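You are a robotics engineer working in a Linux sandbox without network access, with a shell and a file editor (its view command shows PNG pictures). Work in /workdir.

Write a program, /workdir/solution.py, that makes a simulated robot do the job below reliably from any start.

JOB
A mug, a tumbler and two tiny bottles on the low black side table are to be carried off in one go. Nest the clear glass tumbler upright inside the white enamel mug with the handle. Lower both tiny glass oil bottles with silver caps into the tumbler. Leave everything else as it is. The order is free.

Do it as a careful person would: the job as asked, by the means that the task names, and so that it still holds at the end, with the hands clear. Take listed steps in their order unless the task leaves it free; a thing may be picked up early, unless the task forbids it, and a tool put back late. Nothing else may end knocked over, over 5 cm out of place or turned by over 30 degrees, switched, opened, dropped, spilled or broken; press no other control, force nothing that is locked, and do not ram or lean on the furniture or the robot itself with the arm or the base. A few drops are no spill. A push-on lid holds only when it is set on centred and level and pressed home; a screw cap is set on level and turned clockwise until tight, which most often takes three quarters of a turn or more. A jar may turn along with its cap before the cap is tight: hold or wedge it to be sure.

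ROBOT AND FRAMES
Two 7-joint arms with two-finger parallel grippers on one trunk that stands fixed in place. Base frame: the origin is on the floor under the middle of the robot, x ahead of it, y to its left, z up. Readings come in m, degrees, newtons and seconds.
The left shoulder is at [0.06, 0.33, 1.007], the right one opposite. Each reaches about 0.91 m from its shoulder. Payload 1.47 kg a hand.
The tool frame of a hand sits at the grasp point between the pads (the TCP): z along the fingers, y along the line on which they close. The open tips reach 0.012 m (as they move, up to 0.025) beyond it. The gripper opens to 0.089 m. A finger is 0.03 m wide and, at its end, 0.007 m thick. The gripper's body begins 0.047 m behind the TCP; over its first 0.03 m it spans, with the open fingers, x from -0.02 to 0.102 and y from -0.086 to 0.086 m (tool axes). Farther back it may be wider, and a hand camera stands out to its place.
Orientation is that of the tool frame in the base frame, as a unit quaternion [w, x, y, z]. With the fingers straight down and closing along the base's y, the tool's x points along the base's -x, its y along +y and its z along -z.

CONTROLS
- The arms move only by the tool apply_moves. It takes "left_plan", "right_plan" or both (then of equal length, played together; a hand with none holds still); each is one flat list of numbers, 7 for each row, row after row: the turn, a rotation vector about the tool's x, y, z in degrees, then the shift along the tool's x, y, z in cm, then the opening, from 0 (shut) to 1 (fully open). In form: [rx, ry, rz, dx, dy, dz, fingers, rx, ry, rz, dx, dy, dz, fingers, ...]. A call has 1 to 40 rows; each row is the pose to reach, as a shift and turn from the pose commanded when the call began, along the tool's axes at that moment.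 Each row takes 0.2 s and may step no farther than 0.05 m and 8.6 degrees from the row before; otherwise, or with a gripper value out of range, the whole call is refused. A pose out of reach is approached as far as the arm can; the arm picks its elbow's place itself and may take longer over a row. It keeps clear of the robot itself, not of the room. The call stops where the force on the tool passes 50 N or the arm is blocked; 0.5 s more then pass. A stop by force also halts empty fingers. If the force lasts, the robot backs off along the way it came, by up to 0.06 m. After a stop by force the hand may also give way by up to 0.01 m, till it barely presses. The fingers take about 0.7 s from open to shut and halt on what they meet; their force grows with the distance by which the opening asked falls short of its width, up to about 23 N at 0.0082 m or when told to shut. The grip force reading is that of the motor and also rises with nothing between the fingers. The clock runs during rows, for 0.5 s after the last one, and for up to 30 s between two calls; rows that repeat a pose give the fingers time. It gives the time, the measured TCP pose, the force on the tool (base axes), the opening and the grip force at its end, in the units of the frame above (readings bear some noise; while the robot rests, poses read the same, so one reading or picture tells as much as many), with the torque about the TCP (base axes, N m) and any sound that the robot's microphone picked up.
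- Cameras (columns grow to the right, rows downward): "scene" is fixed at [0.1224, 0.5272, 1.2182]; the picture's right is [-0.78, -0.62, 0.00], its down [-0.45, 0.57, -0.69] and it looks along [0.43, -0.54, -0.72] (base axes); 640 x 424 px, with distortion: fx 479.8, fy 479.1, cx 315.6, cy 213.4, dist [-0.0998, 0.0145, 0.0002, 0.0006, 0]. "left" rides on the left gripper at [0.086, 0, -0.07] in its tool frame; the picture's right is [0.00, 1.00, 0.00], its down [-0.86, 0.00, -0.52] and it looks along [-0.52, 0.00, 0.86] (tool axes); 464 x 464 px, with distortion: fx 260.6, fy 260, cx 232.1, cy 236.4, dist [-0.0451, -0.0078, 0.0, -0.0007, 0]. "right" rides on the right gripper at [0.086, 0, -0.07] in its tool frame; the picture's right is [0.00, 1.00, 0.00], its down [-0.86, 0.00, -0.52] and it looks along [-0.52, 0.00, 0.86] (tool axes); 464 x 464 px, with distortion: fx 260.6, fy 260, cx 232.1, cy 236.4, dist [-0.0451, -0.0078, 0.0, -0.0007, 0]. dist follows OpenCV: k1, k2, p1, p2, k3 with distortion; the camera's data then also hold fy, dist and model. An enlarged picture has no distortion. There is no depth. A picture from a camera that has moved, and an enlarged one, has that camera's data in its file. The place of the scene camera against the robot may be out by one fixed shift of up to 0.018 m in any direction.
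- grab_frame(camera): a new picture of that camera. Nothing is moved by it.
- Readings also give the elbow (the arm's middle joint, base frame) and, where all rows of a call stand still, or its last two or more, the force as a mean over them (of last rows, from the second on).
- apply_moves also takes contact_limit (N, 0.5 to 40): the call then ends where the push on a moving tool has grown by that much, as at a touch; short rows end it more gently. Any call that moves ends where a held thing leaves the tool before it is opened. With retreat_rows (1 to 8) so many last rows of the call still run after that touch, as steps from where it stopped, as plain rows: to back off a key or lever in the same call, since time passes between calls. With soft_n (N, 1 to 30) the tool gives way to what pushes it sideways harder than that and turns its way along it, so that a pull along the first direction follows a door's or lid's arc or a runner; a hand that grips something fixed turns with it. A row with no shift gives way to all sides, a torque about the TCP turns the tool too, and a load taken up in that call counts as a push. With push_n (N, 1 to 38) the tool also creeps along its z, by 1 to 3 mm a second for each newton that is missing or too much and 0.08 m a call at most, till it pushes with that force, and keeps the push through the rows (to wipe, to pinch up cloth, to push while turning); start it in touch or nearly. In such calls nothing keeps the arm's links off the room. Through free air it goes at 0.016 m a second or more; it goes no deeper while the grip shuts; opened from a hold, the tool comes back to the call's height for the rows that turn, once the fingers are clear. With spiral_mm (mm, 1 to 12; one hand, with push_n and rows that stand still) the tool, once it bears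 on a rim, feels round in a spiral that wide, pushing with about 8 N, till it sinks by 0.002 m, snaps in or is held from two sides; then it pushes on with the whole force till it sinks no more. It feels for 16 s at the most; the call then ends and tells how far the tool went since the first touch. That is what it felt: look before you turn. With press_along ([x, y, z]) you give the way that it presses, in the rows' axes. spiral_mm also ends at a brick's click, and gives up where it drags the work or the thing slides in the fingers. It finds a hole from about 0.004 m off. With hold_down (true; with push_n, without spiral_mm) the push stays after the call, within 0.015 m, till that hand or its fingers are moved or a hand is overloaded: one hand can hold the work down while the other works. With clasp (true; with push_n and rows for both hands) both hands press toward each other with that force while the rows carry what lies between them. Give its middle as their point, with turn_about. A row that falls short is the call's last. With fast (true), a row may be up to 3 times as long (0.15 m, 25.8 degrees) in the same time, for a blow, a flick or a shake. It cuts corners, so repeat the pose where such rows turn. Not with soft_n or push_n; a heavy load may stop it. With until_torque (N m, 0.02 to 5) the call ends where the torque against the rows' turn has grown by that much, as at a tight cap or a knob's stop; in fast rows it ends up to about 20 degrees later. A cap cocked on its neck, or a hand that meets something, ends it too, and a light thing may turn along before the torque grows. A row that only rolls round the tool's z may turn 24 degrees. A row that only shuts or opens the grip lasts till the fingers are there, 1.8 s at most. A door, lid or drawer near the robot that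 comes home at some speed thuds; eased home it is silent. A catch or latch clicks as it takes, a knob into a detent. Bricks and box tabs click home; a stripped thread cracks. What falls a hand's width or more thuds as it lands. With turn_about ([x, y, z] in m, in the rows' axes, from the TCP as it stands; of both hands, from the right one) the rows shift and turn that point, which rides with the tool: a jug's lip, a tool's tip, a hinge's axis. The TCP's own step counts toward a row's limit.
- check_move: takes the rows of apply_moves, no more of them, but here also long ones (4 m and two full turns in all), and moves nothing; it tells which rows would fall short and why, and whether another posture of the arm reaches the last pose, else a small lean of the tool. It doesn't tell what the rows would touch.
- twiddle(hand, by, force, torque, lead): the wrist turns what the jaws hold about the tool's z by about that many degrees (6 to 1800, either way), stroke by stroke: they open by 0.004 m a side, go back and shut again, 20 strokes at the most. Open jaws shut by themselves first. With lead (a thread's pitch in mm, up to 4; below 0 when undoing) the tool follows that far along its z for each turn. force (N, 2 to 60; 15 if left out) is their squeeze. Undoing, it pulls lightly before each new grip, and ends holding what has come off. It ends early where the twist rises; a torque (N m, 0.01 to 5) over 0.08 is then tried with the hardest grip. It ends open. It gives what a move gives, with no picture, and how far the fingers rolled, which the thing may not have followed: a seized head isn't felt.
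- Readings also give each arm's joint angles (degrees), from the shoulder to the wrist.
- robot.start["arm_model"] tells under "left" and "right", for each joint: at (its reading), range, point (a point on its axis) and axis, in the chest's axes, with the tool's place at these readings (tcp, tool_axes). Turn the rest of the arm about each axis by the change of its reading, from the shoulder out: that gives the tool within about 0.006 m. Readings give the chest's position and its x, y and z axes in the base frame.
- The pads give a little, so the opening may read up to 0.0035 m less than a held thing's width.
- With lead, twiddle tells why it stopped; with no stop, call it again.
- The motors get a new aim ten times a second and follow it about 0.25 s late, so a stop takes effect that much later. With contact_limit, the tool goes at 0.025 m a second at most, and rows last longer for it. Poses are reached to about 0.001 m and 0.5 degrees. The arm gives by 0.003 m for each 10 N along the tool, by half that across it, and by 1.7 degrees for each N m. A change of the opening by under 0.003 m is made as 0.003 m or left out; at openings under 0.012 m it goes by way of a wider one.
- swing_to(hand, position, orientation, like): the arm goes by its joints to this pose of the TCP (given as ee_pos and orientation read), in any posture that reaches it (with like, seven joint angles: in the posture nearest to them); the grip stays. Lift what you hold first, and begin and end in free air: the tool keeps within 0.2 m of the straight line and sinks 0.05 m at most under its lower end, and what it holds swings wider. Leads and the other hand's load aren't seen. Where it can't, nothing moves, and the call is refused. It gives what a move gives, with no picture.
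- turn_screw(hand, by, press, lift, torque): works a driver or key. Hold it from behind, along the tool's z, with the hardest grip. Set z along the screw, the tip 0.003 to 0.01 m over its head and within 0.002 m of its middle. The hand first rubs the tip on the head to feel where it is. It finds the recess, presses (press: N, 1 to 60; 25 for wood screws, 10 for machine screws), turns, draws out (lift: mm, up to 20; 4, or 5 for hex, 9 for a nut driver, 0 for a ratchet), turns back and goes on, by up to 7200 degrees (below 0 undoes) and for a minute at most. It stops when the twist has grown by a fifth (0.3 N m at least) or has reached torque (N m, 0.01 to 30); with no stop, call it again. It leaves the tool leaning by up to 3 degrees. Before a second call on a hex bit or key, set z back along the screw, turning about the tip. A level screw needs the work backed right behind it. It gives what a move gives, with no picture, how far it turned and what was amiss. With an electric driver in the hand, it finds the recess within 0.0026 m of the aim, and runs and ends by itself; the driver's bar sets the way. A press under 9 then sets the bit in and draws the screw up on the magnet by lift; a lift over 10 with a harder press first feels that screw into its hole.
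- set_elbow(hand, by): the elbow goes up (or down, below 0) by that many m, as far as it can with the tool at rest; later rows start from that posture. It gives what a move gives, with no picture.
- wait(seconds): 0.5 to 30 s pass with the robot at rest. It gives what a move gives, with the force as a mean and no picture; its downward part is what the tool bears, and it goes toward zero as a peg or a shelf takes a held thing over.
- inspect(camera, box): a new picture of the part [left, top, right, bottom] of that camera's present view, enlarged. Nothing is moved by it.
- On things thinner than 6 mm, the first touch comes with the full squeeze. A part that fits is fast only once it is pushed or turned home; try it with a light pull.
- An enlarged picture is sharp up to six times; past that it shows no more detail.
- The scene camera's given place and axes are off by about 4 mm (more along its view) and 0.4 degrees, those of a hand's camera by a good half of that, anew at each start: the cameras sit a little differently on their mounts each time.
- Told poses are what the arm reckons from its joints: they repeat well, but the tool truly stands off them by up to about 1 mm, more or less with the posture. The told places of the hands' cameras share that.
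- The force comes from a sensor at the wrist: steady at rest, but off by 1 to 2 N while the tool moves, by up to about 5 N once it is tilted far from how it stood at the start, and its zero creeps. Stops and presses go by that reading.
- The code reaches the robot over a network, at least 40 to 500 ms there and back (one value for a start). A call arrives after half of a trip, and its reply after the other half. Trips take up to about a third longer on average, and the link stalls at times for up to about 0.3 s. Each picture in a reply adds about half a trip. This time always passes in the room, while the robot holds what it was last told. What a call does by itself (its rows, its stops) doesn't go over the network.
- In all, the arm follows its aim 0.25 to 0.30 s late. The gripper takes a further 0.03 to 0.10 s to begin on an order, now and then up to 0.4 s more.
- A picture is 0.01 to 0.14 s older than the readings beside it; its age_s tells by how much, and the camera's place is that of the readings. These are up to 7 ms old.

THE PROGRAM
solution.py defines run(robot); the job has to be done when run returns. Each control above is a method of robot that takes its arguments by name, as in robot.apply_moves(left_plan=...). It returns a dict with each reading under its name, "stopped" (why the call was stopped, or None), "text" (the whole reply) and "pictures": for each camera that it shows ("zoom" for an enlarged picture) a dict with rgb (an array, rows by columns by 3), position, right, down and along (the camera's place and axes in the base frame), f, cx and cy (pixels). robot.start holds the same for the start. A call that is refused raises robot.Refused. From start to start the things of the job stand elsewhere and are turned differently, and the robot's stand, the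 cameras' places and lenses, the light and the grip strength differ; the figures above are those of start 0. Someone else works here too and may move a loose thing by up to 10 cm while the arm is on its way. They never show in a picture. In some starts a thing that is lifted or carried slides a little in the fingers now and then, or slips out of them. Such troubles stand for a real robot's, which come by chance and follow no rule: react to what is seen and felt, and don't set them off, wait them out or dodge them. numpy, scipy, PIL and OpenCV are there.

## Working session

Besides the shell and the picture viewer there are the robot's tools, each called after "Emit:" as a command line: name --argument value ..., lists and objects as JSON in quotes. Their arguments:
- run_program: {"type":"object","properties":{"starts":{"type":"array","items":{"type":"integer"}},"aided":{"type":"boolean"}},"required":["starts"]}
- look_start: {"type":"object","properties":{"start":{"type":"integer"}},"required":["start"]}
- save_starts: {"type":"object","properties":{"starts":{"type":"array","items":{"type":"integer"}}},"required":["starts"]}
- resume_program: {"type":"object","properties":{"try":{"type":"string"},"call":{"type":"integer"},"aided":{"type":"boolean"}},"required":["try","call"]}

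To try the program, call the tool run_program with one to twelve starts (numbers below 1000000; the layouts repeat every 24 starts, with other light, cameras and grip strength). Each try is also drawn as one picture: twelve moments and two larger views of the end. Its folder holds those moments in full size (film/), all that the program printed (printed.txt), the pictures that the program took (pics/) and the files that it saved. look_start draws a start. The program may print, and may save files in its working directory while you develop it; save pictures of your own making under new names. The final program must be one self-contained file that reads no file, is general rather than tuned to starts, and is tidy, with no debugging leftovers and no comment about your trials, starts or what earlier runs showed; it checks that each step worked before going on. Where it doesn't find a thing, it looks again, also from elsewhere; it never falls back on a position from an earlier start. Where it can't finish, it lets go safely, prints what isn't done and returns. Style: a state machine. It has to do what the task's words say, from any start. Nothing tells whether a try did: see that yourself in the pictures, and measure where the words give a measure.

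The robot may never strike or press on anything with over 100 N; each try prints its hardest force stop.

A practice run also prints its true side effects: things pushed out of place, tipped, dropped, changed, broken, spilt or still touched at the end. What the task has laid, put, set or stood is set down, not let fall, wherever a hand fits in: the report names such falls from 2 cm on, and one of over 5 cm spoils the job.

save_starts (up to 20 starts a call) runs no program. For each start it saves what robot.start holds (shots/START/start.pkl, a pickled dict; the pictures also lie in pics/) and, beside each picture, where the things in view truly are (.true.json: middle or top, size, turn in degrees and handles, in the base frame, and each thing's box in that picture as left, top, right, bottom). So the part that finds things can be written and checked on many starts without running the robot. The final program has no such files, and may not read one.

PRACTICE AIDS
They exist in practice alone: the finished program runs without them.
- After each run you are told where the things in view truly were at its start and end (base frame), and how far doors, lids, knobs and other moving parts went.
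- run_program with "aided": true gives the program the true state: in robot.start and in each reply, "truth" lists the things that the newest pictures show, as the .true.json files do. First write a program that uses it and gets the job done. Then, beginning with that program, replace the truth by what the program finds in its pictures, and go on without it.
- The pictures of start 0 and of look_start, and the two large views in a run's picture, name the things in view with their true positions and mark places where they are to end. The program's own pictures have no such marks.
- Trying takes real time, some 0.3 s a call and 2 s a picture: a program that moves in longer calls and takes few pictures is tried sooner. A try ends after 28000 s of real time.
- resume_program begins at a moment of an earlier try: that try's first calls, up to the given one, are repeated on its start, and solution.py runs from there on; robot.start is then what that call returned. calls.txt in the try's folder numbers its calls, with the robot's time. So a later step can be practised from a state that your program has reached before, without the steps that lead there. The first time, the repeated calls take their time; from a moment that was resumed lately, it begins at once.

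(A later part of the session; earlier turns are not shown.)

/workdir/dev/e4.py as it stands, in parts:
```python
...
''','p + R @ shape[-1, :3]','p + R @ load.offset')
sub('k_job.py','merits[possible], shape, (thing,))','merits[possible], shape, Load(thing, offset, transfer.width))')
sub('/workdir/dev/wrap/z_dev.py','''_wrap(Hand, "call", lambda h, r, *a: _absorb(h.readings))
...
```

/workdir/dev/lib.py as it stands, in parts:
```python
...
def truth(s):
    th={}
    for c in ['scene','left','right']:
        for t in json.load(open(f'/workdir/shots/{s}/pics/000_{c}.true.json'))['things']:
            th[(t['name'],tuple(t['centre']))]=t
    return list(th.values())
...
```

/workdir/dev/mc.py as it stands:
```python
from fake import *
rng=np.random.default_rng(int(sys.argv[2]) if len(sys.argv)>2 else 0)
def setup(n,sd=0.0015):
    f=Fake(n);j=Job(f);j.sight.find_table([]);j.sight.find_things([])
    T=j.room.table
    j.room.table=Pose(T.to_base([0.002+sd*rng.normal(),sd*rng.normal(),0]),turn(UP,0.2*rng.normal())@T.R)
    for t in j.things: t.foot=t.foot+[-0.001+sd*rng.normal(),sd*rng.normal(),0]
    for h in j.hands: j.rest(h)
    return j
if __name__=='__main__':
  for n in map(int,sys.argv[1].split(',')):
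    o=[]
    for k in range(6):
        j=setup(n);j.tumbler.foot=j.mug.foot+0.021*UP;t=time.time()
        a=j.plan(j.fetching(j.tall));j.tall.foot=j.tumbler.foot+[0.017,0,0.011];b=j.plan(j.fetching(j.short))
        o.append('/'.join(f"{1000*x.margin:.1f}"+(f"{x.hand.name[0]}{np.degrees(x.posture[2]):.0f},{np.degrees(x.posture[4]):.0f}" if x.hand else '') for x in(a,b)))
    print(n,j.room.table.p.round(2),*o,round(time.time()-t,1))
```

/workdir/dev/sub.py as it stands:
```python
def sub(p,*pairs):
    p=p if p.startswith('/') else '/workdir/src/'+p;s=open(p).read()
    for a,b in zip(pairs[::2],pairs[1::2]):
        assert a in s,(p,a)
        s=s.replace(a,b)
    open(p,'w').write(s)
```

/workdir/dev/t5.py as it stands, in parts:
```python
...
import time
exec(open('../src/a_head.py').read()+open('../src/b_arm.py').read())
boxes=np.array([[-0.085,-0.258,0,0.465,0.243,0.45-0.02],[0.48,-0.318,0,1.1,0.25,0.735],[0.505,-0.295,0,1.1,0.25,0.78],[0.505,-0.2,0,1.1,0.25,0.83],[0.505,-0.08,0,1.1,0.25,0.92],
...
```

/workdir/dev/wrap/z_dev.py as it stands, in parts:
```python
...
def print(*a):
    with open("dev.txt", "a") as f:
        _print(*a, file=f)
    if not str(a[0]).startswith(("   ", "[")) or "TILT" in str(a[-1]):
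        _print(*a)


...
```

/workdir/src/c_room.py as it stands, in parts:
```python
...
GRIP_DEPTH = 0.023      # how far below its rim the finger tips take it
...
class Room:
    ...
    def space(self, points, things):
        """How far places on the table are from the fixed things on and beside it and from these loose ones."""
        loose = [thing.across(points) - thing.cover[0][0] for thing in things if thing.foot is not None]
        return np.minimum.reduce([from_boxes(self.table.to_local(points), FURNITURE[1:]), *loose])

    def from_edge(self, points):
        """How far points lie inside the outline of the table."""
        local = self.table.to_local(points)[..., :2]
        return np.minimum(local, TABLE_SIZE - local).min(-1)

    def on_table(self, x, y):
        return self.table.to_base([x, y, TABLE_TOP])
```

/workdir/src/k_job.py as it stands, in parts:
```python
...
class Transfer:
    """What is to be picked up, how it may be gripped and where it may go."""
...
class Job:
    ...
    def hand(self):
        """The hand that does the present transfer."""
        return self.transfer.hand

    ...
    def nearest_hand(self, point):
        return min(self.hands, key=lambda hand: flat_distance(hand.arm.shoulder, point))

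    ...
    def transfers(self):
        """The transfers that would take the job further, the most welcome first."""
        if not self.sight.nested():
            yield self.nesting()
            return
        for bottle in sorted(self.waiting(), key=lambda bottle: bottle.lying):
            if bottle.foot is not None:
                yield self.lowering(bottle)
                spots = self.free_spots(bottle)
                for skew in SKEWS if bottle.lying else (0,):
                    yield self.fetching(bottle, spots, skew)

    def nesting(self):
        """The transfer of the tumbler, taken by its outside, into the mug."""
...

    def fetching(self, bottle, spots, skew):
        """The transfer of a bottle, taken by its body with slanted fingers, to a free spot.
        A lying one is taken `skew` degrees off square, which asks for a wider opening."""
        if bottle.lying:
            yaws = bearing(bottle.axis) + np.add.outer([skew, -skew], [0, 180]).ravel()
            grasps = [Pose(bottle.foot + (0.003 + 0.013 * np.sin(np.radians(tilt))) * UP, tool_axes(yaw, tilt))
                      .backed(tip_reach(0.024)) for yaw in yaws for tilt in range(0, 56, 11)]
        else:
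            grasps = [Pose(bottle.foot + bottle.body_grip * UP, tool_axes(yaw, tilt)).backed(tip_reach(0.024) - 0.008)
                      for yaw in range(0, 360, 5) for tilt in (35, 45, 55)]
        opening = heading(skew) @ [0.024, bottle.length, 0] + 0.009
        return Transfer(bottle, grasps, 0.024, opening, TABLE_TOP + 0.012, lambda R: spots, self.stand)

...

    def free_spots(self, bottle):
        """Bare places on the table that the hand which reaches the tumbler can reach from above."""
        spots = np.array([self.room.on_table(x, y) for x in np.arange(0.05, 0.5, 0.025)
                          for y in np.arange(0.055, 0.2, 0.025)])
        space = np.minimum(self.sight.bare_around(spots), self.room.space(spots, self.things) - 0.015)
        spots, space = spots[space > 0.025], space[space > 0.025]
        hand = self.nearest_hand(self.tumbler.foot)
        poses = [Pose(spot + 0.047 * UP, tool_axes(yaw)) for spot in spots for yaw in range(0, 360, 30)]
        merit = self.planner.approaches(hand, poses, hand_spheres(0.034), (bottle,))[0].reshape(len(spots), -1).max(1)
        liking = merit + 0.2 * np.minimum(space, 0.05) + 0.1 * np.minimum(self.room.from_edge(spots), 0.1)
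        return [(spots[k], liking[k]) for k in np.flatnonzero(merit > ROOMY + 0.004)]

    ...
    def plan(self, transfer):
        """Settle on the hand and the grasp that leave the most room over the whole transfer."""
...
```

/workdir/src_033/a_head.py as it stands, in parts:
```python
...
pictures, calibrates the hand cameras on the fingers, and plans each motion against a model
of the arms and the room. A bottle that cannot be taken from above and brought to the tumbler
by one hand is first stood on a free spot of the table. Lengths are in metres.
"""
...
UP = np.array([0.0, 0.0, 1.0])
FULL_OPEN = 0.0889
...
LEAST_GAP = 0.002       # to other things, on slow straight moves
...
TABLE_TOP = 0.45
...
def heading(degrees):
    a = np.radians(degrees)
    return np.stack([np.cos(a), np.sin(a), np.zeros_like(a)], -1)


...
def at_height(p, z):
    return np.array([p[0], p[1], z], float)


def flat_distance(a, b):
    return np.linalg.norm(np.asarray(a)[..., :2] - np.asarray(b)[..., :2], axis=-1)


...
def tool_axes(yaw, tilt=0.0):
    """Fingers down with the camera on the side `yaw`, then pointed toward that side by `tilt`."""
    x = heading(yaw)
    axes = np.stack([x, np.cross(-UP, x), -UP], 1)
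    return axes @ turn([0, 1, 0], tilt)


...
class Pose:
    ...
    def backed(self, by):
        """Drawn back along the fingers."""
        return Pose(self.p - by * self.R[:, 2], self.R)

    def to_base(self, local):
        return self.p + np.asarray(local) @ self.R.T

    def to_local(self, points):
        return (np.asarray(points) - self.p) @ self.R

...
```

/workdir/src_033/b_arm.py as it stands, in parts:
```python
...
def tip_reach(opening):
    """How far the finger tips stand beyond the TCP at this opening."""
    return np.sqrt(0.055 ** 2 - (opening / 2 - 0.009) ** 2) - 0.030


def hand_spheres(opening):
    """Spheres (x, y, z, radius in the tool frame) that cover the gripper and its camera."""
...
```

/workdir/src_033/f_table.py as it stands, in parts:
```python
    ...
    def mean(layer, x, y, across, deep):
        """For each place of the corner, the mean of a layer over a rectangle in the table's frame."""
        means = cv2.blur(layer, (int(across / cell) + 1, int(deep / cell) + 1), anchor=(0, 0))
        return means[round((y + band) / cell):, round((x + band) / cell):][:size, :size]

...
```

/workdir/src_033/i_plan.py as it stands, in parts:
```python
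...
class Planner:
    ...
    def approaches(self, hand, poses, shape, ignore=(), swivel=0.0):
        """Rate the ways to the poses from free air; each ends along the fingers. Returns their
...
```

View /workdir/runs/037_start330/film.png

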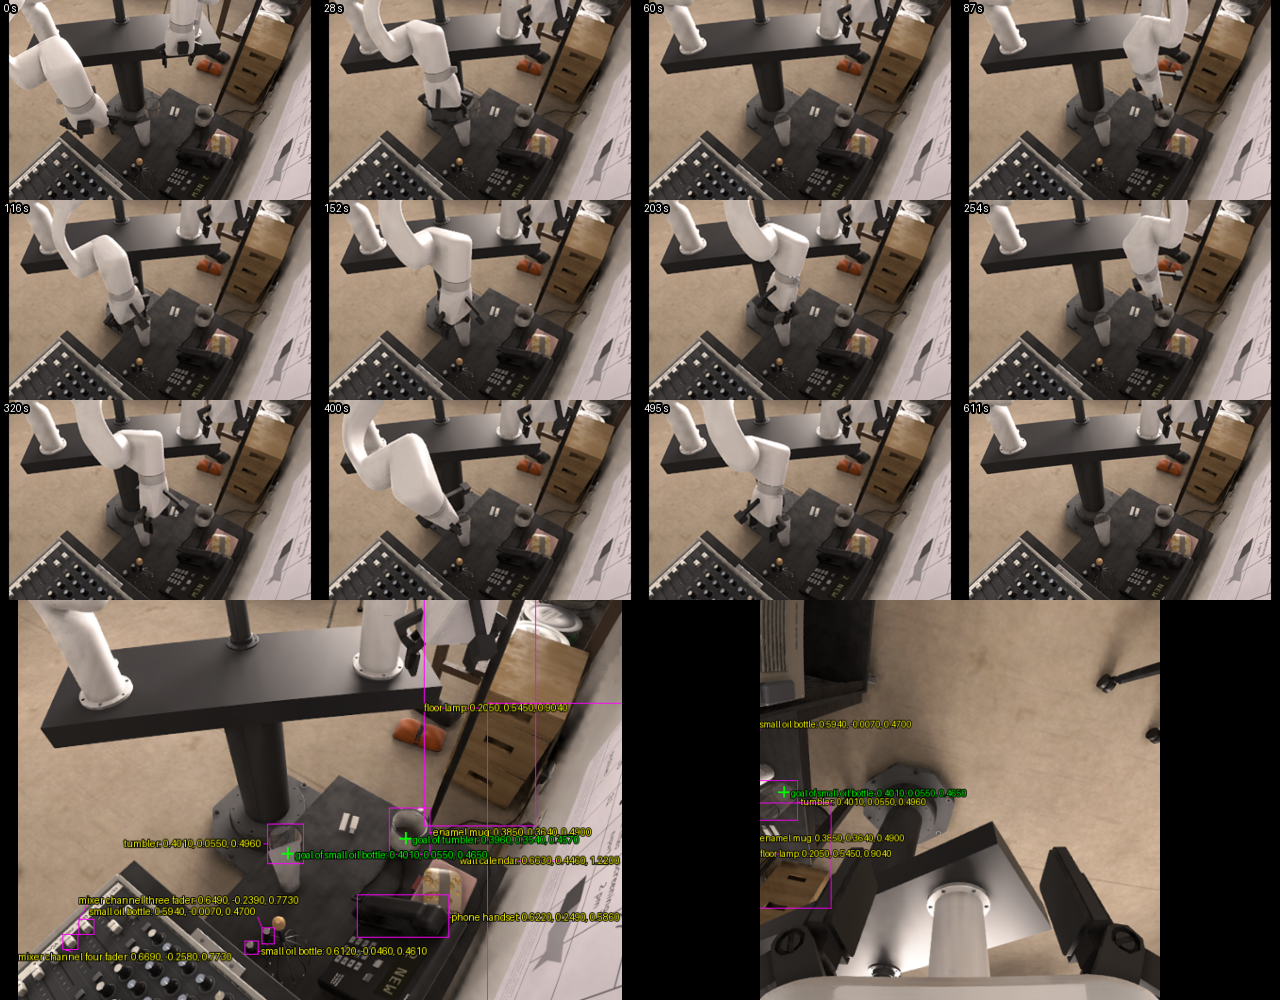

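```bash
cd /workdir; cp solution.py dev/solution_037.py; cp -r src src_037; ls runs/037_start330 runs/037_start330/pics | head -60; head -60 runs/037_start330/calls.txt | cut -c1-160; cat dev/mc3.py; cat dev/fake.py; cat dev/wrap/z_dev.py
```

```text
runs/037_start330:
calls.txt
film
film.png
pics
printed.txt
solution.py

runs/037_start330/pics:
000_left.json
000_left.png
000_right.json
000_right.png
000_scene.json
000_scene.png
002_left.json
002_left.png
005_left.json
005_left.png
007_right.json
007_right.png
010_right.json
010_right.png
014_right.json
014_right.png
017_right.json
017_right.png
021_right.json
021_right.png
026_left.json
026_left.png
029_left.json
029_left.png
031_left.json
031_left.png
035_zoom.json
035_zoom.png
041_right.json
041_right.png
045_right.json
045_right.png
050_right.json
050_right.png
057_left.json
057_left.png
059_left.json
059_left.png
063_left.json
063_left.png
070_right.json
070_right.png
072_right.json
072_right.png
076_right.json
076_right.png
081_left.json
081_left.png
084_left.json
084_left.png
087_left.json
1 2.3 s apply_moves
2 2.6 s grab_frame
3 6.7 s swing_to
4 6.9 s grab_frame
5 9.8 s apply_moves
6 10.0 s grab_frame
7 14.2 s swing_to
8 14.4 s grab_frame
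9 17.6 s swing_to
10 21.1 s swing_to
11 21.3 s grab_frame
12 23.5 s swing_to
13 25.6 s swing_to
14 25.8 s grab_frame
15 28.1 s swing_to
16 30.2 s swing_to
17 30.5 s grab_frame
18 32.8 s swing_to
19 34.9 s swing_to
20 38.4 s swing_to
21 38.7 s grab_frame
22 42.3 s swing_to
23 42.6 s grab_frame
24 46.1 s swing_to
25 46.4 s grab_frame
26 54.4 s swing_to
27 56.0 s apply_moves
28 56.2 s inspect
29 58.1 s swing_to
30 60.0 s swing_to
31 62.1 s swing_to
32 64.3 s swing_to
33 64.5 s grab_frame
34 66.9 s swing_to
35 69.1 s swing_to
36 69.3 s grab_frame
37 72.3 s swing_to
38 74.2 s swing_to
39 75.7 s swing_to
40 76.0 s grab_frame
41 78.4 s swing_to
42 80.3 s swing_to
43 83.3 s swing_to
44 86.9 s swing_to
45 87.1 s grab_frame
46 90.9 s swing_to
47 91.2 s grab_frame
48 93.5 s swing_to
49 95.8 s swing_to
50 96.0 s grab_frame
51 101.6 s swing_to
52 105.7 s swing_to
53 107.8 s swing_to
54 109.3 s swing_to
55 109.5 s grab_frame
56 112.5 s swing_to
57 112.8 s grab_frame
58 115.7 s swing_to
59 118.5 s swing_to
60 118.7 s grab_frame
from mc import *
import mc,io,contextlib
from multiprocessing import Pool
def first(j):
    out=[]
    for tr in j.transfers():
        j.plan(tr);out.append(tr)
        if tr.margin>LEAST_GAP: break
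    return max(out,key=lambda t:t.margin)
def d(t): return f"{t.thing.name[0]}{t.finish.__name__[0]}{1000*t.margin:.1f}"
def one(a):
    n,which,k=a;mc.rng=r=np.random.default_rng(100*k+n+7)
    j=setup(n);j.tumbler.foot=j.mug.foot+0.021*UP
    b=j.tall if which=='t' else j.short
    if which=='s': j.tall.foot=j.tumbler.foot+[0.017,0,0.011]
    f0=b.foot
    while k:
        f=f0+r.uniform(0.03,0.1)*heading(r.uniform(0,360))
        if j.room.space(f,[t for t in j.things if t is not b])>0.022 and j.room.from_edge(f)>0.02: b.foot=f;break
    t=first(j);s=d(t)
    if t.thing is not b and t.hand:
        j.short.foot=j.tumbler.foot+[0.017,0,0.011];t=first(j);s+=' '+d(t)
    return f"{n}{which}{k} {j.room.table.to_local(b.foot)[:2].round(3)} {s}",t.hand is not None
if __name__=='__main__':
    with Pool(4) as p: R=p.map(one,[(n,w,k) for w in'ts' for n in(0,1,3,5,6,9,10,18) for k in range(5)],1)
    for s,ok in R: print(s,end=' | ' if ok else '  <<<\n')
    print(np.mean([ok for _,ok in R]))
"""kinematic fake robot for dry runs of the planner"""
import sys,time
from lib import *
load_src(globals())
class Fake:
    class Refused(Exception): pass
    def __init__(s,n):
        s.start=start(n);s.n=n;s.st=dict(s.start);s.truth=truth(n)
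        ch=Pose(np.array(s.st['chest position']),np.array(s.st['chest axes']).T)
        s.arm={h:Arm(s.st['arm_model'][h],ch) for h in('left','right')};s.log=[];s.t=0;s.least=1
        m=[t for t in s.truth if t['name']=='enamel mug'][0];R=turn(UP,-45)
        s.table=Pose(at_height(m['centre'],0)-0.016*heading(m['yaw'])-R@[0.085,0.258,0],R)
    def put(s,h,q):
        P=s.arm[h].pose(q);s.st[h+'_ee_pos']=P.p.tolist();s.st[h+'_orientation']=np.roll(Rot.from_matrix(P.R).as_quat(),1).tolist();s.st[h+'_joint angles']=np.degrees(q).tolist();s.st['stopped']=None
    def swing_to(s,hand,position,orientation,like):
        s.put(hand,np.radians(like));s.log.append('s');return dict(s.st)
    def apply_moves(s,left_plan=None,right_plan=None,contact_limit=None):
        h='left' if left_plan else 'right';rows=np.reshape(left_plan or right_plan,(-1,7))
        q=np.radians(s.st[h+'_joint angles']);P=s.arm[h].pose(q)
        assert len(rows)<=40
        pr=np.zeros(7)
        for r in rows:
            assert np.linalg.norm(r[3:6]-pr[3:6])<5 and (Rot.from_rotvec(r[:3],degrees=True).inv()*Rot.from_rotvec(pr[:3],degrees=True)).magnitude()*57.3<8.6
            pr=r
            q,ok=s.arm[h].solve(P.to_base(r[3:6]/100)[None],(P.R@Rot.from_rotvec(r[:3],degrees=True).as_matrix())[None],q[None]);q=q[0]
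            if not ok[0]: print('   SHORT',h,np.degrees(q).round(),s.arm[h].stretch(q[None]).round(3))
            c,rad=s.arm[h].spheres(q[None],np.zeros((0,4)));g=(from_boxes(s.table.to_local(c),FURNITURE)-rad).min()
            s.least=min(s.least,g)
        s.put(h,q);o=rows[-1,6]*FULL_OPEN
        s.st[h+'_opening']=o+0.008 if min(abs(o-w+SQUEEZE) for w in(0.08,0.024,0.016))<1e-4 else o
        s.st[h+'_mean force']=[0,0,0]
        s.log.append('m');return dict(s.st)
    def grab_frame(s,camera): s.log.append('G');return dict(s.st)
    def inspect(s,camera,box): s.log.append('Z');return dict(s.st,pictures={'zoom':s.start['pictures'][camera]})
def _true(self):
    k={}
    for t in self.hands[0].robot.truth:
        n=t['name']
        if n=='small oil bottle': n='tall bottle' if max(t['size'])>0.03 else 'short bottle'
        if n=='enamel mug': k['mug']=at_height(t['centre'],0.45)-0.016*heading(t['yaw'])
        else: k[n]=at_height(t['centre'],0.45)
    return k
def _table(self,views):
    R=turn(UP,-45);self.room.table=Pose(at_height(_true(self)['mug'],0)-R@[0.085,0.258,0],R)
def _things(self,views):
    k=_true(self);k.update(tube=self.room.on_table(0.35,0.098),massager=self.room.on_table(0.496,0.213))
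    k.update({n:self.room.on_table(*p) for n,p in MOVED.items()})
    for t in self.room.things:
        if t.foot is None: t.foot=k[t.name]
def _confirm(self,hand,thing):
    if thing.name.endswith('bottle') and thing.foot[2]<0.455: thing.foot[2]=0.45
    if thing.name=='tumbler' and thing.foot[2]>0.455: thing.foot[2]=0.471
    return True
MOVED={}
Sight.find_table,Sight.find_things,Sight.confirm=_table,_things,_confirm
Sight.look_into=lambda *a:[]
Sight.bare_around=lambda self,spots:flat_distance(spots,self.room.on_table(0.127,0.118))-0.04
_choose=Job.choose
def choose(j):
    r=_choose(j)
    if r.__name__=='approach': print('  plan',j.transfer.thing.name,j.transfer.finish.__name__,j.hand.name,round(j.transfer.margin,4),round(bearing(j.transfer.grasp.R[:,0])+45),round(np.degrees(np.arccos(-j.transfer.grasp.R[2,2]))),np.degrees(j.transfer.posture).round().astype(int))
    return r
Job.choose=choose
Job.recover=lambda self:None
if __name__=='__main__':
  for n in map(int,sys.argv[1:]):
    t=time.time();f=Fake(n);print('=== start',n);j=Job(f);j.run()
    print(len(f.log),round(time.time()-t,1),'least link gap',round(1000*f.least,1))


# ---- development only
import pickle
KNOWN, LOG, NOW = {}, [], {}


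def _absorb(readings):
    for t in readings.get("truth", []):
        n = t["name"]
        if n == "small oil bottle":
            n = "tall bottle" if max(t["size"]) > 0.03 else "short bottle"
        n = {"enamel mug": "mug", "hand cream tube": "tube", "wire head massager": "massager"}.get(n, n)
        if "foot_top_z" in t and n in ("mug", "tumbler", "tall bottle", "short bottle", "tube", "massager"):
            c = np.array([*t["centre"][:2], t["foot_top_z"][0]])
            if n == "mug":
                c = c - 0.016 * heading(t["yaw"])
            KNOWN[n] = (c, t["tilt"], t["yaw"])
    readings["truth"] = []


def _err(thing):
    if thing.foot is None:
        return f"{thing.name} None"
    if thing.name not in KNOWN:
        return f"{thing.name} {thing.foot.round(3)}"
    c, tilt, yaw = KNOWN[thing.name]
    return (f"{thing.name} {(1000 * (thing.foot - c)).round().astype(int)}" + (f" tilt {tilt} yaw {yaw}" if 4 < tilt < 175 else "")
            + (f" LYING {bearing(thing.axis):.0f}" if thing.lying else ""))


def _wrap(cls, name, after=None, before=None):
    f = getattr(cls, name)

    def g(self, *a, **k):
        if before:
            before(self, *a)
        r = None
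        try:
            r = f(self, *a, **k)
            return r
        finally:
            if after:
                after(self, r, *a)
    g.__name__ = name
    setattr(cls, name, g)


def _note(v, r, picture, hand):
    _absorb(hand.readings)
    LOG.append(dict(kind=NOW.get("state"), thing=NOW.get("thing"), expected=NOW.get("expected"), hand=hand.name, rgb=v.rgb.astype(np.uint8), tool=(v.tool.p, v.tool.R),
                    told=(v.camera.p, v.camera.R), focal=v.focal, centre=v.centre, dist=v.dist, visible=v.visible > 0, known=dict(KNOWN), clock=hand.readings["clock"], loaded=bool(getattr(hand, "load", None))))


def _state(name):
    def before(job, *a):
        NOW.update(state=name, thing=None)
    return before


_wrap(View, "__init__", _note)
_wrap(Hand, "call", lambda h, r, *a: _absorb(h.readings))
MOVES = []
_call = Hand.call


def _logged(self, control, **arguments):
    q = self.joints
    r = _call(self, control, **arguments)
    for line in r["text"].splitlines():
        if "leant" in line or "struck" in line or "thud" in line or "sound" in line:
            print("   !!", NOW.get("state"), r["clock"], line, np.degrees(self.joints).round())
    if self.name + "_plan" in arguments or "like" in arguments:
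        MOVES.append(dict(hand=self.name, state=NOW.get("state"), q0=q, q1=self.joints, args=arguments, clock=r["clock"], stopped=r["stopped"], load=self.load and self.load.thing.name))
    return r


Hand.call = _logged
for _n in "orient survey choose check search leave approach grip carry seek enter seat stand lower recover give_up".split():
    _wrap(Job, _n, before=_state(_n))
_wrap(Job, "choose", lambda j, r: r and r.__name__ == "approach" and print(f"[{j.hand.readings['clock']:.0f}] plan", j.transfer.thing.name, j.transfer.finish.__name__, j.hand.name, round(j.transfer.margin, 4),
      round(bearing(j.transfer.grasp.R[:, 0]) + 45), round(np.degrees(np.arccos(-j.transfer.grasp.R[2, 2]))), np.degrees(j.transfer.posture).round().astype(int)))
_wrap(Job, "let_go", before=lambda j, *a: print("   let go", j.hand.load.thing.name, j.room.table.to_local(j.hand.pose.to_base(j.hand.load.offset)).round(4), "true", j.hand.load.thing.name in KNOWN and j.room.table.to_local(KNOWN[j.hand.load.thing.name][0]).round(4)))
_wrap(Sight, "find_things", lambda s, r, *a: print("   survey", *[_err(t) for t in s.room.things]))
_wrap(Sight, "find_table", lambda s, r, *a: s.room.table and print("   table", s.room.table.p.round(3), round(bearing(s.room.table.R[:, 0]), 1)))
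_wrap(Sight, "confirm", lambda s, r, h, t: print("   confirm", r, _err(t), round(NOW["score"], 2)), lambda s, h, t: NOW.update(thing=t.name, expected=t.foot))
_wrap(Sight, "find_mug_again", lambda s, r, h: print("   mug again", r, _err(s.mug)))
_wrap(Sight, "look_for_lying", lambda s, r, h, b, p, *a: print("   lying?", r, s.room.table.to_local(p).round(3), _err(b), round(NOW["score"], 2)), lambda s, h, b, p, *a: NOW.update(thing=b.name, expected=p))
_wrap(Patch, "best_of", lambda s, r, *a: NOW.update(score=r[0]))
_wrap(Sight, "look_into", lambda s, r, h: print("   into", *[_err(t) for t in s.bottles]))
_wrap(Job, "run", lambda j, r: (pickle.dump(LOG, open("log.pkl", "wb")), pickle.dump(MOVES, open("moves.pkl", "wb"))))
_TR = []
_wrap(Hand, "weigh", lambda h, r, *a: _TR.append(f"{1000 * h.pose.p[2]:.1f}:{r or 0:.1f}"))


def _crept(h, r, *a):
    if NOW["state"] in ("seat", "enter"):
        t, m = KNOWN.get("tumbler"), KNOWN.get("mug")
        print("   creep", r, "tool yaw", round(bearing(h.pose.R[:, 0])), "foot", round(h.pose.to_base(h.load.offset)[2], 4), t and (t[0][2], (1000 * (t[0] - m[0])[:2]).round(1), t[1], t[2], m[2]), *_TR[:1], "..", *_TR[-7:])
    _TR.clear()


_wrap(Hand, "creep", _crept)
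_print = print


def print(*a):
    with open("dev.txt", "a") as f:
        _print(*a, file=f)
    if not str(a[0]).startswith(("   ", "[")) or "TILT" in str(a[-1]):
        _print(*a)


_best_of = Patch.best_of


def _keep(patch, maps, z):
    r = _best_of(patch, maps, z)
    NOW.update(layer=r[2], layers=maps.max((1, 2)), place=r[1], middle=patch.frame.p)
    return r


Patch.best_of = _keep


def _slid(s, r, h):
    t = KNOWN["tumbler"]
    print("   slide", round(NOW["score"], 2), "measured", -4 + 0.5 * NOW["layer"], "true", round(1000 * (NOW["before"][2] - t[0][2]), 1), "xy", (1000 * (NOW["place"] - t[0])[:2]).round(1), (1000 * (NOW["place"] - NOW["middle"])[:2]).round(1), "tilt", t[1], "median", np.median(NOW["layers"]).round(2))


_wrap(Sight, "follow_slide", _slid, lambda s, h: NOW.update(thing="held", before=h.pose.to_base(h.load.offset), expected=h.pose.to_base(h.load.offset)))
```

```bash
cd /workdir; cat dev/mc.py dev/lib.py; sed -n 45,66p src/i_plan.py; nproc; python3 - <<'E'
from PIL import Image
ims=[Image.open(f'/workdir/runs/037_start330/pics/{n}.png') for n in ('035_zoom','041_right','045_right','050_right','057_left','059_left','063_left','076_right')]
W=Image.new('RGB',(4*464,2*464))
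for k,i in enumerate(ims): W.paste(i.resize((464,464)),(k%4*464,k//4*464))
W.save('/workdir/dev/t.jpg',quality=88)
E
```

```text
from fake import *
rng=np.random.default_rng(int(sys.argv[2]) if len(sys.argv)>2 else 0)
def setup(n,sd=0.0015):
    f=Fake(n);j=Job(f);j.sight.find_table([]);j.sight.find_things([])
    T=j.room.table
    j.room.table=Pose(T.to_base([0.002+sd*rng.normal(),sd*rng.normal(),0]),turn(UP,0.2*rng.normal())@T.R)
    for t in j.things: t.foot=t.foot+[-0.001+sd*rng.normal(),sd*rng.normal(),0]
    for h in j.hands: j.rest(h)
    return j
if __name__=='__main__':
  for n in map(int,sys.argv[1].split(',')):
    o=[]
    for k in range(6):
        j=setup(n);j.tumbler.foot=j.mug.foot+0.021*UP;t=time.time()
        a=j.plan(j.fetching(j.tall));j.tall.foot=j.tumbler.foot+[0.017,0,0.011];b=j.plan(j.fetching(j.short))
        o.append('/'.join(f"{1000*x.margin:.1f}"+(f"{x.hand.name[0]}{np.degrees(x.posture[2]):.0f},{np.degrees(x.posture[4]):.0f}" if x.hand else '') for x in(a,b)))
    print(n,j.room.table.p.round(2),*o,round(time.time()-t,1))
import json,pickle,numpy as np,cv2
from scipy.spatial.transform import Rotation as Rot
S=np.sqrt(.5)
U=np.array([S,-S,0]);V=np.array([S,S,0]);Z=np.array([0,0,1.])
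RR=np.stack([U,V,Z],1)
def start(s): return pickle.load(open(f'/workdir/shots/{s}/start.pkl','rb'))
def truth(s):
    th={}
    for c in ['scene','left','right']:
        for t in json.load(open(f'/workdir/shots/{s}/pics/000_{c}.true.json'))['things']:
            th[(t['name'],tuple(t['centre']))]=t
    return list(th.values())
def origin(s):
    m=[t for t in truth(s) if t['name']=='enamel mug'][0]['centre']
    g=0.05*S
    o0=np.array([0.4674,0.2822,0])
    d=np.round((np.array(m)[:2]-[0.456,0.2935])/g)*g
    return o0+[d[0],d[1],0]
def r2b(s,p): return origin(s)+np.asarray(p,float)@RR.T
def b2r(s,p): return (np.asarray(p,float)-origin(s))@RR
def proj(c,P):
    P=np.asarray(P,float)-c['position']
    x=P@np.array(c['right']);y=P@np.array(c['down']);z=P@np.array(c['along'])
    x=x/z;y=y/z
    if 'dist' in c and c['dist'] is not None:
        k1,k2,p1,p2,k3=c['dist'];r=np.minimum(x*x+y*y,2.5)
        g=1+k1*r+k2*r*r+k3*r**3
        x,y=x*g+2*p1*x*y+p2*(r+2*x*x),y*g+p1*(r+2*y*y)+2*p2*x*y
    return np.stack([c['f']*x+c['cx'],c.get('fy',c['f'])*y+c['cy']],-1)
def ray(c,px):
    K=np.array([[c['f'],0,c['cx']],[0,c.get('fy',c['f']),c['cy']],[0,0,1]])
    p=cv2.undistortPointsIter(np.array(px,float).reshape(-1,1,2),K,np.array(c.get('dist',[0]*5),float),None,None,(3,30,1e-9))[:,0]
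    d=p[:,:1]*np.array(c['right'])+p[:,1:]*np.array(c['down'])+np.array(c['along'])
    d/=np.linalg.norm(d,axis=1,keepdims=True)
    return d[0] if np.ndim(px)==1 else d
def onz(c,px,z):
    d=ray(c,px);return c['position']+d*((z-c['position'][2])/d[...,2])[...,None]
def tri(os_,ds):
    A=0;b=0
    for o,d in zip(os_,ds):
        M=np.eye(3)-np.outer(d,d);A=A+M;b=b+M@o
    p=np.linalg.solve(A,b)
    return p,[np.linalg.norm(np.cross(p-o,d)) for o,d in zip(os_,ds)]
def loadpic(p):
    c=json.load(open(p[:-4]+'.json'))
    for k in ['position','right','down','along']: c[k]=np.array(c[k])
    c['rgb']=cv2.imread(p)[...,::-1].copy();return c
def gam(im,g=0.6): return (255*(im/255.)**g).astype(np.uint8)
import glob
def load_src(g,upto='zz'):
    for f in sorted(glob.glob('/workdir/src/*.py')):
        if f.split('/')[-1][0]<=upto: exec(compile(open(f).read(),f,'exec'),g)

    def ways_out(self, hand, joints, shape, ignore=()):
        """From each posture, the best straight shift into air free enough for a swing. Returns the
        postures at the ends and the least gaps on the ways (-inf where there is none)."""
        ends, gap, merit = joints.copy(), np.full(len(joints), -np.inf), np.full(len(joints), -np.inf)
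        for shift in 0.07 * np.vstack([UP, UP + heading(np.arange(0, 360, 45.0))]):
            todo = np.flatnonzero(merit < 1.5 * SWING_GAP)
            if len(todo):
                there, least, last = self.straight(hand, joints[todo], shift, shape, ignore)
                rating = np.where(last > SWING_GAP, least + 0.1 * last, -np.inf)
                better = rating > merit[todo]
                chosen = todo[better]
                ends[chosen], gap[chosen], merit[chosen] = there[better], least[better], rating[better]
        return ends, gap

    def approaches(self, hand, poses, shape, ignore=(), swivel=0.0):
        """Rate the ways to the poses from free air; each ends along the fingers. Returns their
        merits (-inf where there is none) and the postures in which they begin."""
        p, R = np.array([pose.p for pose in poses]), np.array([pose.R for pose in poses])
        joints, gap = self.postures(hand, p, R, shape, ignore, swivel)
        strain = (np.maximum(hand.arm.stretch(joints) - 0.62, 0) / 5
                  + np.maximum(np.abs(joints[:, [4, 6]]) - np.radians([90, 110]), 0).sum(1) / 100)
2
```

View /workdir/dev/t.jpg

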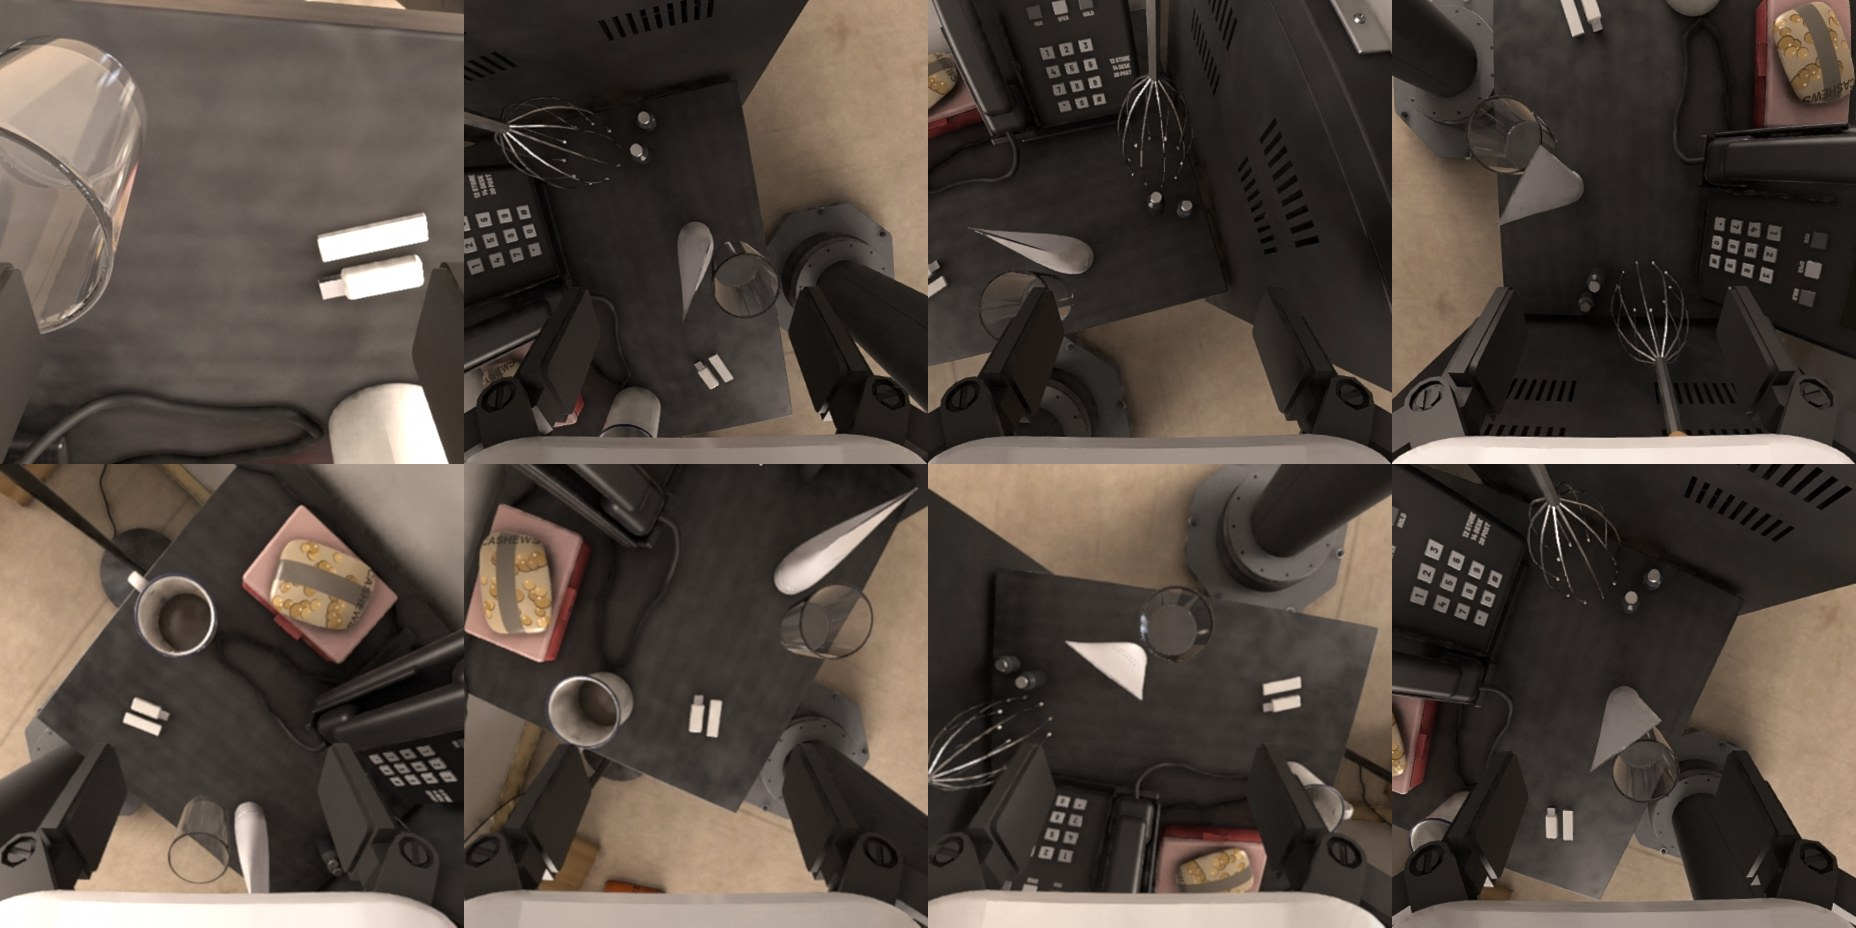

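```bash
cd /workdir/dev; sed -i 's/^Sight.look_into=lambda \*a:\[\]/Sight.look_into=lambda *a:[]\nSight.follow_slide=lambda *a:None/' fake.py; cat > mc5.py <<'E'
from mc import *
import mc
from multiprocessing import Pool
def first(j):
    out=[]
    for tr in j.transfers():
        j.plan(tr);out.append(tr)
        if tr.margin>LEAST_GAP: break
    return max(out,key=lambda t:t.margin)
def d(t): return f"{t.finish.__name__[0]}{1000*t.margin:.1f}"+(f"{t.hand.name[0]}{np.degrees(np.arccos(-t.grasp.R[2,2]))*np.sign(t.grasp.R[2,0]):.0f}" if t.hand else '')
def one(a):
    n,k=a;mc.rng=r=np.random.default_rng(100*k+n+7)
    j=setup(n);b=j.tumbler;f0=b.foot;t0=time.time()
    while k:
        f=f0+r.uniform(0.05,0.1)*heading(r.uniform(0,360))
        if (j.room.space(f,[t for t in j.things if t is not b])>0.042 and j.room.from_edge(f)>0.038
            and flat_distance(f,j.room.on_table(0.127,0.118))>0.06): b.foot=f;break
    s=f"{n}/{k} {j.room.table.to_local(b.foot)[:2].round(3)} tube {flat_distance(b.foot,j.tube.foot):.3f} "
    t=first(j);s+=d(t)
    if t.hand and t.finish.__name__=='stand':
        b.foot=at_height(t.way[-1].to_base(t.grasp.to_local(b.foot)),TABLE_TOP);t=first(j);s+=f' {j.room.table.to_local(b.foot)[:2].round(3)} '+d(t)
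    return s+f' {time.time()-t0:.0f}s',t.hand is not None and t.finish.__name__=='enter',t.margin
if __name__=='__main__':
    with Pool(2) as p: R=p.map(one,[(n,k) for n in range(24) for k in range(1,7)],1)
    for s,ok,m in R:
        if not ok or m<0.004 or ' s' in s: print(s,'' if ok else '  <<<')
    print(np.mean([ok for _,ok,_ in R]))
E
export OMP_NUM_THREADS=1 OPENBLAS_NUM_THREADS=1; time python3 mc5.py; python3 - <<'E'
from lib import *
for t in truth(0):
    if 'cream' in t['name'] or 'tumbler' in t['name']: print(t)
E
```

```text
{'name': 'tumbler', 'centre': [0.535, 0.117, 0.496], 'size': [0.08, 0.078, 0.092], 'yaw': 36.0, 'tilt': 0, 'foot_top_z': [0.45, 0.542], 'box': [361, 98, 450, 166]}multiprocessing.pool.RemoteTraceback: 
"""
Traceback (most recent call last):
  File "/workdir/dev/mc5.py", line 18, in one
    s=f"{n}/{k} {j.room.table.to_local(b.foot)[:2].round(3)} tube {flat_distance(b.foot,j.tube.foot):.3f} "
                                                                                        ^^^^^^
AttributeError: 'Job' object has no attribute 'tube'
"""

The above exception was the direct cause of the following exception:

Traceback (most recent call last):
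  File "/workdir/dev/mc5.py", line 24, in <module>
    with Pool(2) as p: R=p.map(one,[(n,k) for n in range(24) for k in range(1,7)],1)
                         ~~~~~^^^^^^^^^^^^^^^^^^^^^^^^^^^^^^^^^^^^^^^^^^^^^^^^^^^^^^
AttributeError: 'Job' object has no attribute 'tube'

real	0m9.935s
user	0m17.883s
sys	0m0.889s
```

```bash
cd /workdir/dev; sed -i 's/j.tube.foot/j.sight.tube.foot/' mc5.py; export OMP_NUM_THREADS=1 OPENBLAS_NUM_THREADS=1; time python3 mc5.py; python3 - <<'E'
from lib import *
seen=0
for s in range(24):
  for t in truth(s):
    if ('cream' in t['name'] or 'massager' in t['name'] or 'memory' in t['name'] or 'cord' in t['name']) and s==3: print(t)
E
```

```text
0/6 [0.29  0.141] tube 0.069 e-inf 0s   <<<
2/6 [0.278 0.114] tube 0.072 e-inf 0s   <<<
5/5 [0.313 0.162] tube 0.074 e2.9l-12 2s 
8/3 [0.274 0.107] tube 0.070 e-inf 0s   <<<
8/5 [0.275 0.084] tube 0.072 e-inf 0s   <<<
9/1 [0.418 0.131] tube 0.078 e-6.3l12 2s 
9/2 [0.427 0.11 ] tube 0.080 e-inf 0s   <<<
9/3 [0.427 0.113] tube 0.079 e1.2l-12 2s 
9/4 [0.428 0.11 ] tube 0.083 e1.5l-12 2s 
9/5 [0.384 0.042] tube 0.070 e-inf 0s   <<<
9/6 [0.509 0.071] tube 0.164 e-0.5l-12 4s 
11/6 [0.282 0.07 ] tube 0.072 e-inf 0s   <<<
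12/4 [0.287 0.129] tube 0.072 e-inf 0s   <<<
12/5 [0.294 0.148] tube 0.074 e2.4l-12 2s 
13/3 [0.273 0.09 ] tube 0.074 e2.1l-12 2s 
14/1 [0.283 0.076] tube 0.070 e-inf 0s   <<<
14/6 [0.326 0.164] tube 0.069 e-inf 0s   <<<
17/2 [0.276 0.1  ] tube 0.072 e-inf 0s   <<<
17/6 [0.281 0.107] tube 0.069 e-inf 0s   <<<
21/3 [0.28  0.077] tube 0.069 e-inf 0s   <<<
23/2 [0.281 0.075] tube 0.069 e-inf 0s   <<<
0.9027777777777778
{'name': 'hand cream tube', 'centre': [0.613, -0.089, 0.553], 'size': [0.07, 0.048, 0.155], 'yaw': -75.0, 'tilt': 180, 'foot_top_z': [0.476, 0.631], 'box': [304, 242, 379, 327]}
{'name': 'hand cream cap', 'centre': [0.613, -0.089, 0.462], 'size': [0.046, 0.046, 0.025], 'yaw': -75.0, 'tilt': 180, 'foot_top_z': [0.45, 0.475], 'box': [300, 235, 329, 257]}
{'name': 'wire head massager', 'centre': [0.797, -0.111, 0.585], 'size': [0.094, 0.09, 0.27], 'yaw': -135.0, 'tilt': 0, 'foot_top_z': [0.45, 0.72], 'box': [269, 301, 329, 448]}
{'name': 'handset cord', 'centre': [0.653, 0.125, 0.462], 'corners': [[0.698, 0.042, 0.513], [0.755, 0.119, 0.457], [0.583, 0.192, 0.454], [0.58, 0.164, 0.454]], 'top_z': 0.523, 'box': [380, 229, 467, 313]}
real	1m56.051s
user	3m46.817s
sys	0m1.967s
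```

```bash
cd /workdir/dev; cat sub.py; cat > e.py <<'E'
from sub import sub
sub('k_job.py','''            yield self.nesting()
            return
''','''            yield self.nesting()
            yield self.freeing(self.free_spots(self.tumbler))
            return
''','''    def fetching(self, bottle, spots, skew):
''','''    def freeing(self, spots):
        """The transfer of the tumbler, taken with slanted fingers, from beside something tall to a free spot."""
        grasps = [Pose(self.tumbler.top - GRIP_DEPTH * UP, tool_axes(yaw, tilt)).backed(tip_reach(0.079) - 0.008)
                  for yaw in range(0, 360, 10) for tilt in (25, 35, 45, 55)]
        return Transfer(self.tumbler, grasps, 0.080, FULL_OPEN, TABLE_TOP + GRIP_DEPTH, lambda R: spots, self.stand)

    def fetching(self, bottle, spots, skew):
''','''    def free_spots(self, bottle):
        """Bare places on the table that the hand which reaches the tumbler can reach from above."""
''','''    def free_spots(self, thing):
        """Bare places on the table where the hand that reaches the mug could take the thing from above."""
        needed, opening, height = (0.052, FULL_OPEN, 0.087) if thing is self.tumbler else (0.025, 0.034, 0.047)
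''','''        spots, space = spots[space > 0.025], space[space > 0.025]
        hand = self.nearest_hand(self.tumbler.foot)
        poses = [Pose(spot + 0.047 * UP, tool_axes(yaw)) for spot in spots for yaw in range(0, 360, 30)]
        merit = self.planner.approaches(hand, poses, hand_spheres(0.034), (bottle,))[0].reshape(len(spots), -1).max(1)
        liking = merit + 0.2 * np.minimum(space, 0.05) + 0.1 * np.minimum(self.room.from_edge(spots), 0.1)
''','''        spots, space = spots[space > needed], space[space > needed]
        if not len(spots):
            return []
        hand = self.nearest_hand(self.mug.foot)
        poses = [Pose(spot + height * UP, tool_axes(yaw)) for spot in spots for yaw in range(0, 360, 30)]
        merit = self.planner.approaches(hand, poses, hand_spheres(opening), (thing,))[0].reshape(len(spots), -1).max(1)
        liking = merit + 0.2 * np.minimum(space - needed, 0.025) + 0.1 * np.minimum(self.room.from_edge(spots), 0.1)
''')
sub('a_head.py','''of the arms and the room. A bottle that cannot be taken from above and brought to the tumbler
by one hand is first stood on a free spot of the table. Lengths are in metres.''','''of the arms and the room. A thing that cannot be taken from above and brought to its place
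by one hand is first stood on a free spot of the table. Lengths are in metres.''')
E
PYTHONPATH=. python3 e.py; grep -n "def route" -A 22 ../src/k_job.py
sed -i 's/j.room.space(f,\[t for t in j.things if t is not b\])>0.042/j.room.space(f,[t for t in j.things if t is not b])>0.039/' mc5.py
export OMP_NUM_THREADS=1 OPENBLAS_NUM_THREADS=1; time python3 mc5.py
```

```text
def sub(p,*pairs):
    p=p if p.startswith('/') else '/workdir/src/'+p;s=open(p).read()
    for a,b in zip(pairs[::2],pairs[1::2]):
        assert a in s,(p,a)
        s=s.replace(a,b)
    open(p,'w').write(s)
397:    def route(self, hand, transfer, start, joints, offset):
398-        """The level way from the lifted pose to over the best aim, and the least margin on it."""
399-        thing = transfer.thing
400-        finals, wishes = [], []
401-        for spin in range(-SPINS, SPINS + 1, 15):
402-            R = turn(UP, spin) @ start.R
403-            for foot, wish in transfer.aims(R):
404-                finals.append(Pose(foot - R @ offset, R))
405-                wishes.append(wish)
406-        merits = wishes + self.planner.approaches(hand, finals, hand_spheres(transfer.opening),
407-                                                  (thing, *transfer.into), joints[2])[0]
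408-        possible = np.flatnonzero(merits > -np.inf)
409-        if not len(possible):
410-            return None, -np.inf
411-        goals = [Pose(at_height(finals[k].p, start.p[2]), finals[k].R) for k in possible]
412-        held = Pose(thing.foot - start.R @ offset, start.R).to_local(thing.sphere_centres())
413-        shape = np.vstack([hand_spheres(transfer.width), np.column_stack([held, np.full(len(held), HELD_SPHERE)])])
414-        load = Load(thing, offset, transfer.width)
415-        return self.planner.level_way(hand, start, joints, goals, merits[possible], shape, load)
416-
417-    def plan(self, transfer):
418-        """Settle on the hand and the grasp that leave the most room over the whole transfer."""
419-        thing, options = transfer.thing, []
0/6 [0.29  0.141] tube 0.069 s8.6l55 [0.2   0.055] e12.3l0 3s 
1/5 [0.316 0.041] tube 0.066 s6.0r55 [0.2   0.055] e20.0l0 5s 
2/5 [0.291 0.134] tube 0.068 s3.9l55 [0.2   0.055] e14.6l0 9s 
2/6 [0.278 0.114] tube 0.072 e-inf 2s   <<<
5/5 [0.313 0.162] tube 0.074 e2.9l-12 2s 
7/3 [0.28  0.109] tube 0.068 e-inf 2s   <<<
8/3 [0.274 0.107] tube 0.070 s6.1r45 [0.05  0.055] e20.0l0 11s 
8/5 [0.275 0.084] tube 0.072 s8.2l55 [0.225 0.18 ] e20.0l0 4s 
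9/1 [0.418 0.131] tube 0.078 e-6.3l12 2s 
9/2 [0.427 0.11 ] tube 0.080 e-inf 1s   <<<
9/3 [0.427 0.113] tube 0.079 e1.2l-12 2s 
9/4 [0.428 0.11 ] tube 0.083 e1.5l-12 6s 
9/5 [0.384 0.042] tube 0.070 e-inf 30s   <<<
9/6 [0.509 0.071] tube 0.164 s3.2l35 [0.225 0.055] e20.0l0 37s 
11/6 [0.282 0.07 ] tube 0.072 s3.6l45 [0.275 0.18 ] e20.0l0 4s 
12/4 [0.287 0.129] tube 0.072 s10.0l55 [0.2   0.055] e13.3l0 3s 
12/5 [0.294 0.148] tube 0.074 e2.4l-12 2s 
13/3 [0.273 0.09 ] tube 0.074 e2.1l-12 2s 
13/6 [0.301 0.148] tube 0.068 s7.1l55 [0.225 0.055] e13.2l0 3s 
14/1 [0.283 0.076] tube 0.070 s7.0r55 [0.225 0.18 ] e20.0l0 21s 
14/6 [0.326 0.164] tube 0.069 s4.3l45 [0.225 0.08 ] e20.0l0 3s 
17/2 [0.276 0.1  ] tube 0.072 s-5.3l55 [0.2  0.18] e20.0l0 3s 
17/4 [0.338 0.161] tube 0.066 s-1.4l45 [0.225 0.13 ] e20.0l0 3s 
17/6 [0.281 0.107] tube 0.069 s-1.4l55 [0.2  0.18] e20.0l0 4s 
19/5 [0.295 0.056] tube 0.066 s-6.5r45 [0.275 0.18 ] e20.0l0 3s 
20/4 [0.292 0.056] tube 0.068 e-inf 1s   <<<
21/3 [0.28  0.077] tube 0.069 s5.1r55 [0.225 0.18 ] e15.2l0 19s 
21/4 [0.314 0.045] tube 0.065 s4.5r55 [0.2   0.055] e11.9l0 15s 
23/2 [0.281 0.075] tube 0.069 s6.4r55 [0.25 0.18] e16.7l0 20s 
0.9652777777777778
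real	3m38.664s
user	6m55.849s
sys	0m3.080s
```

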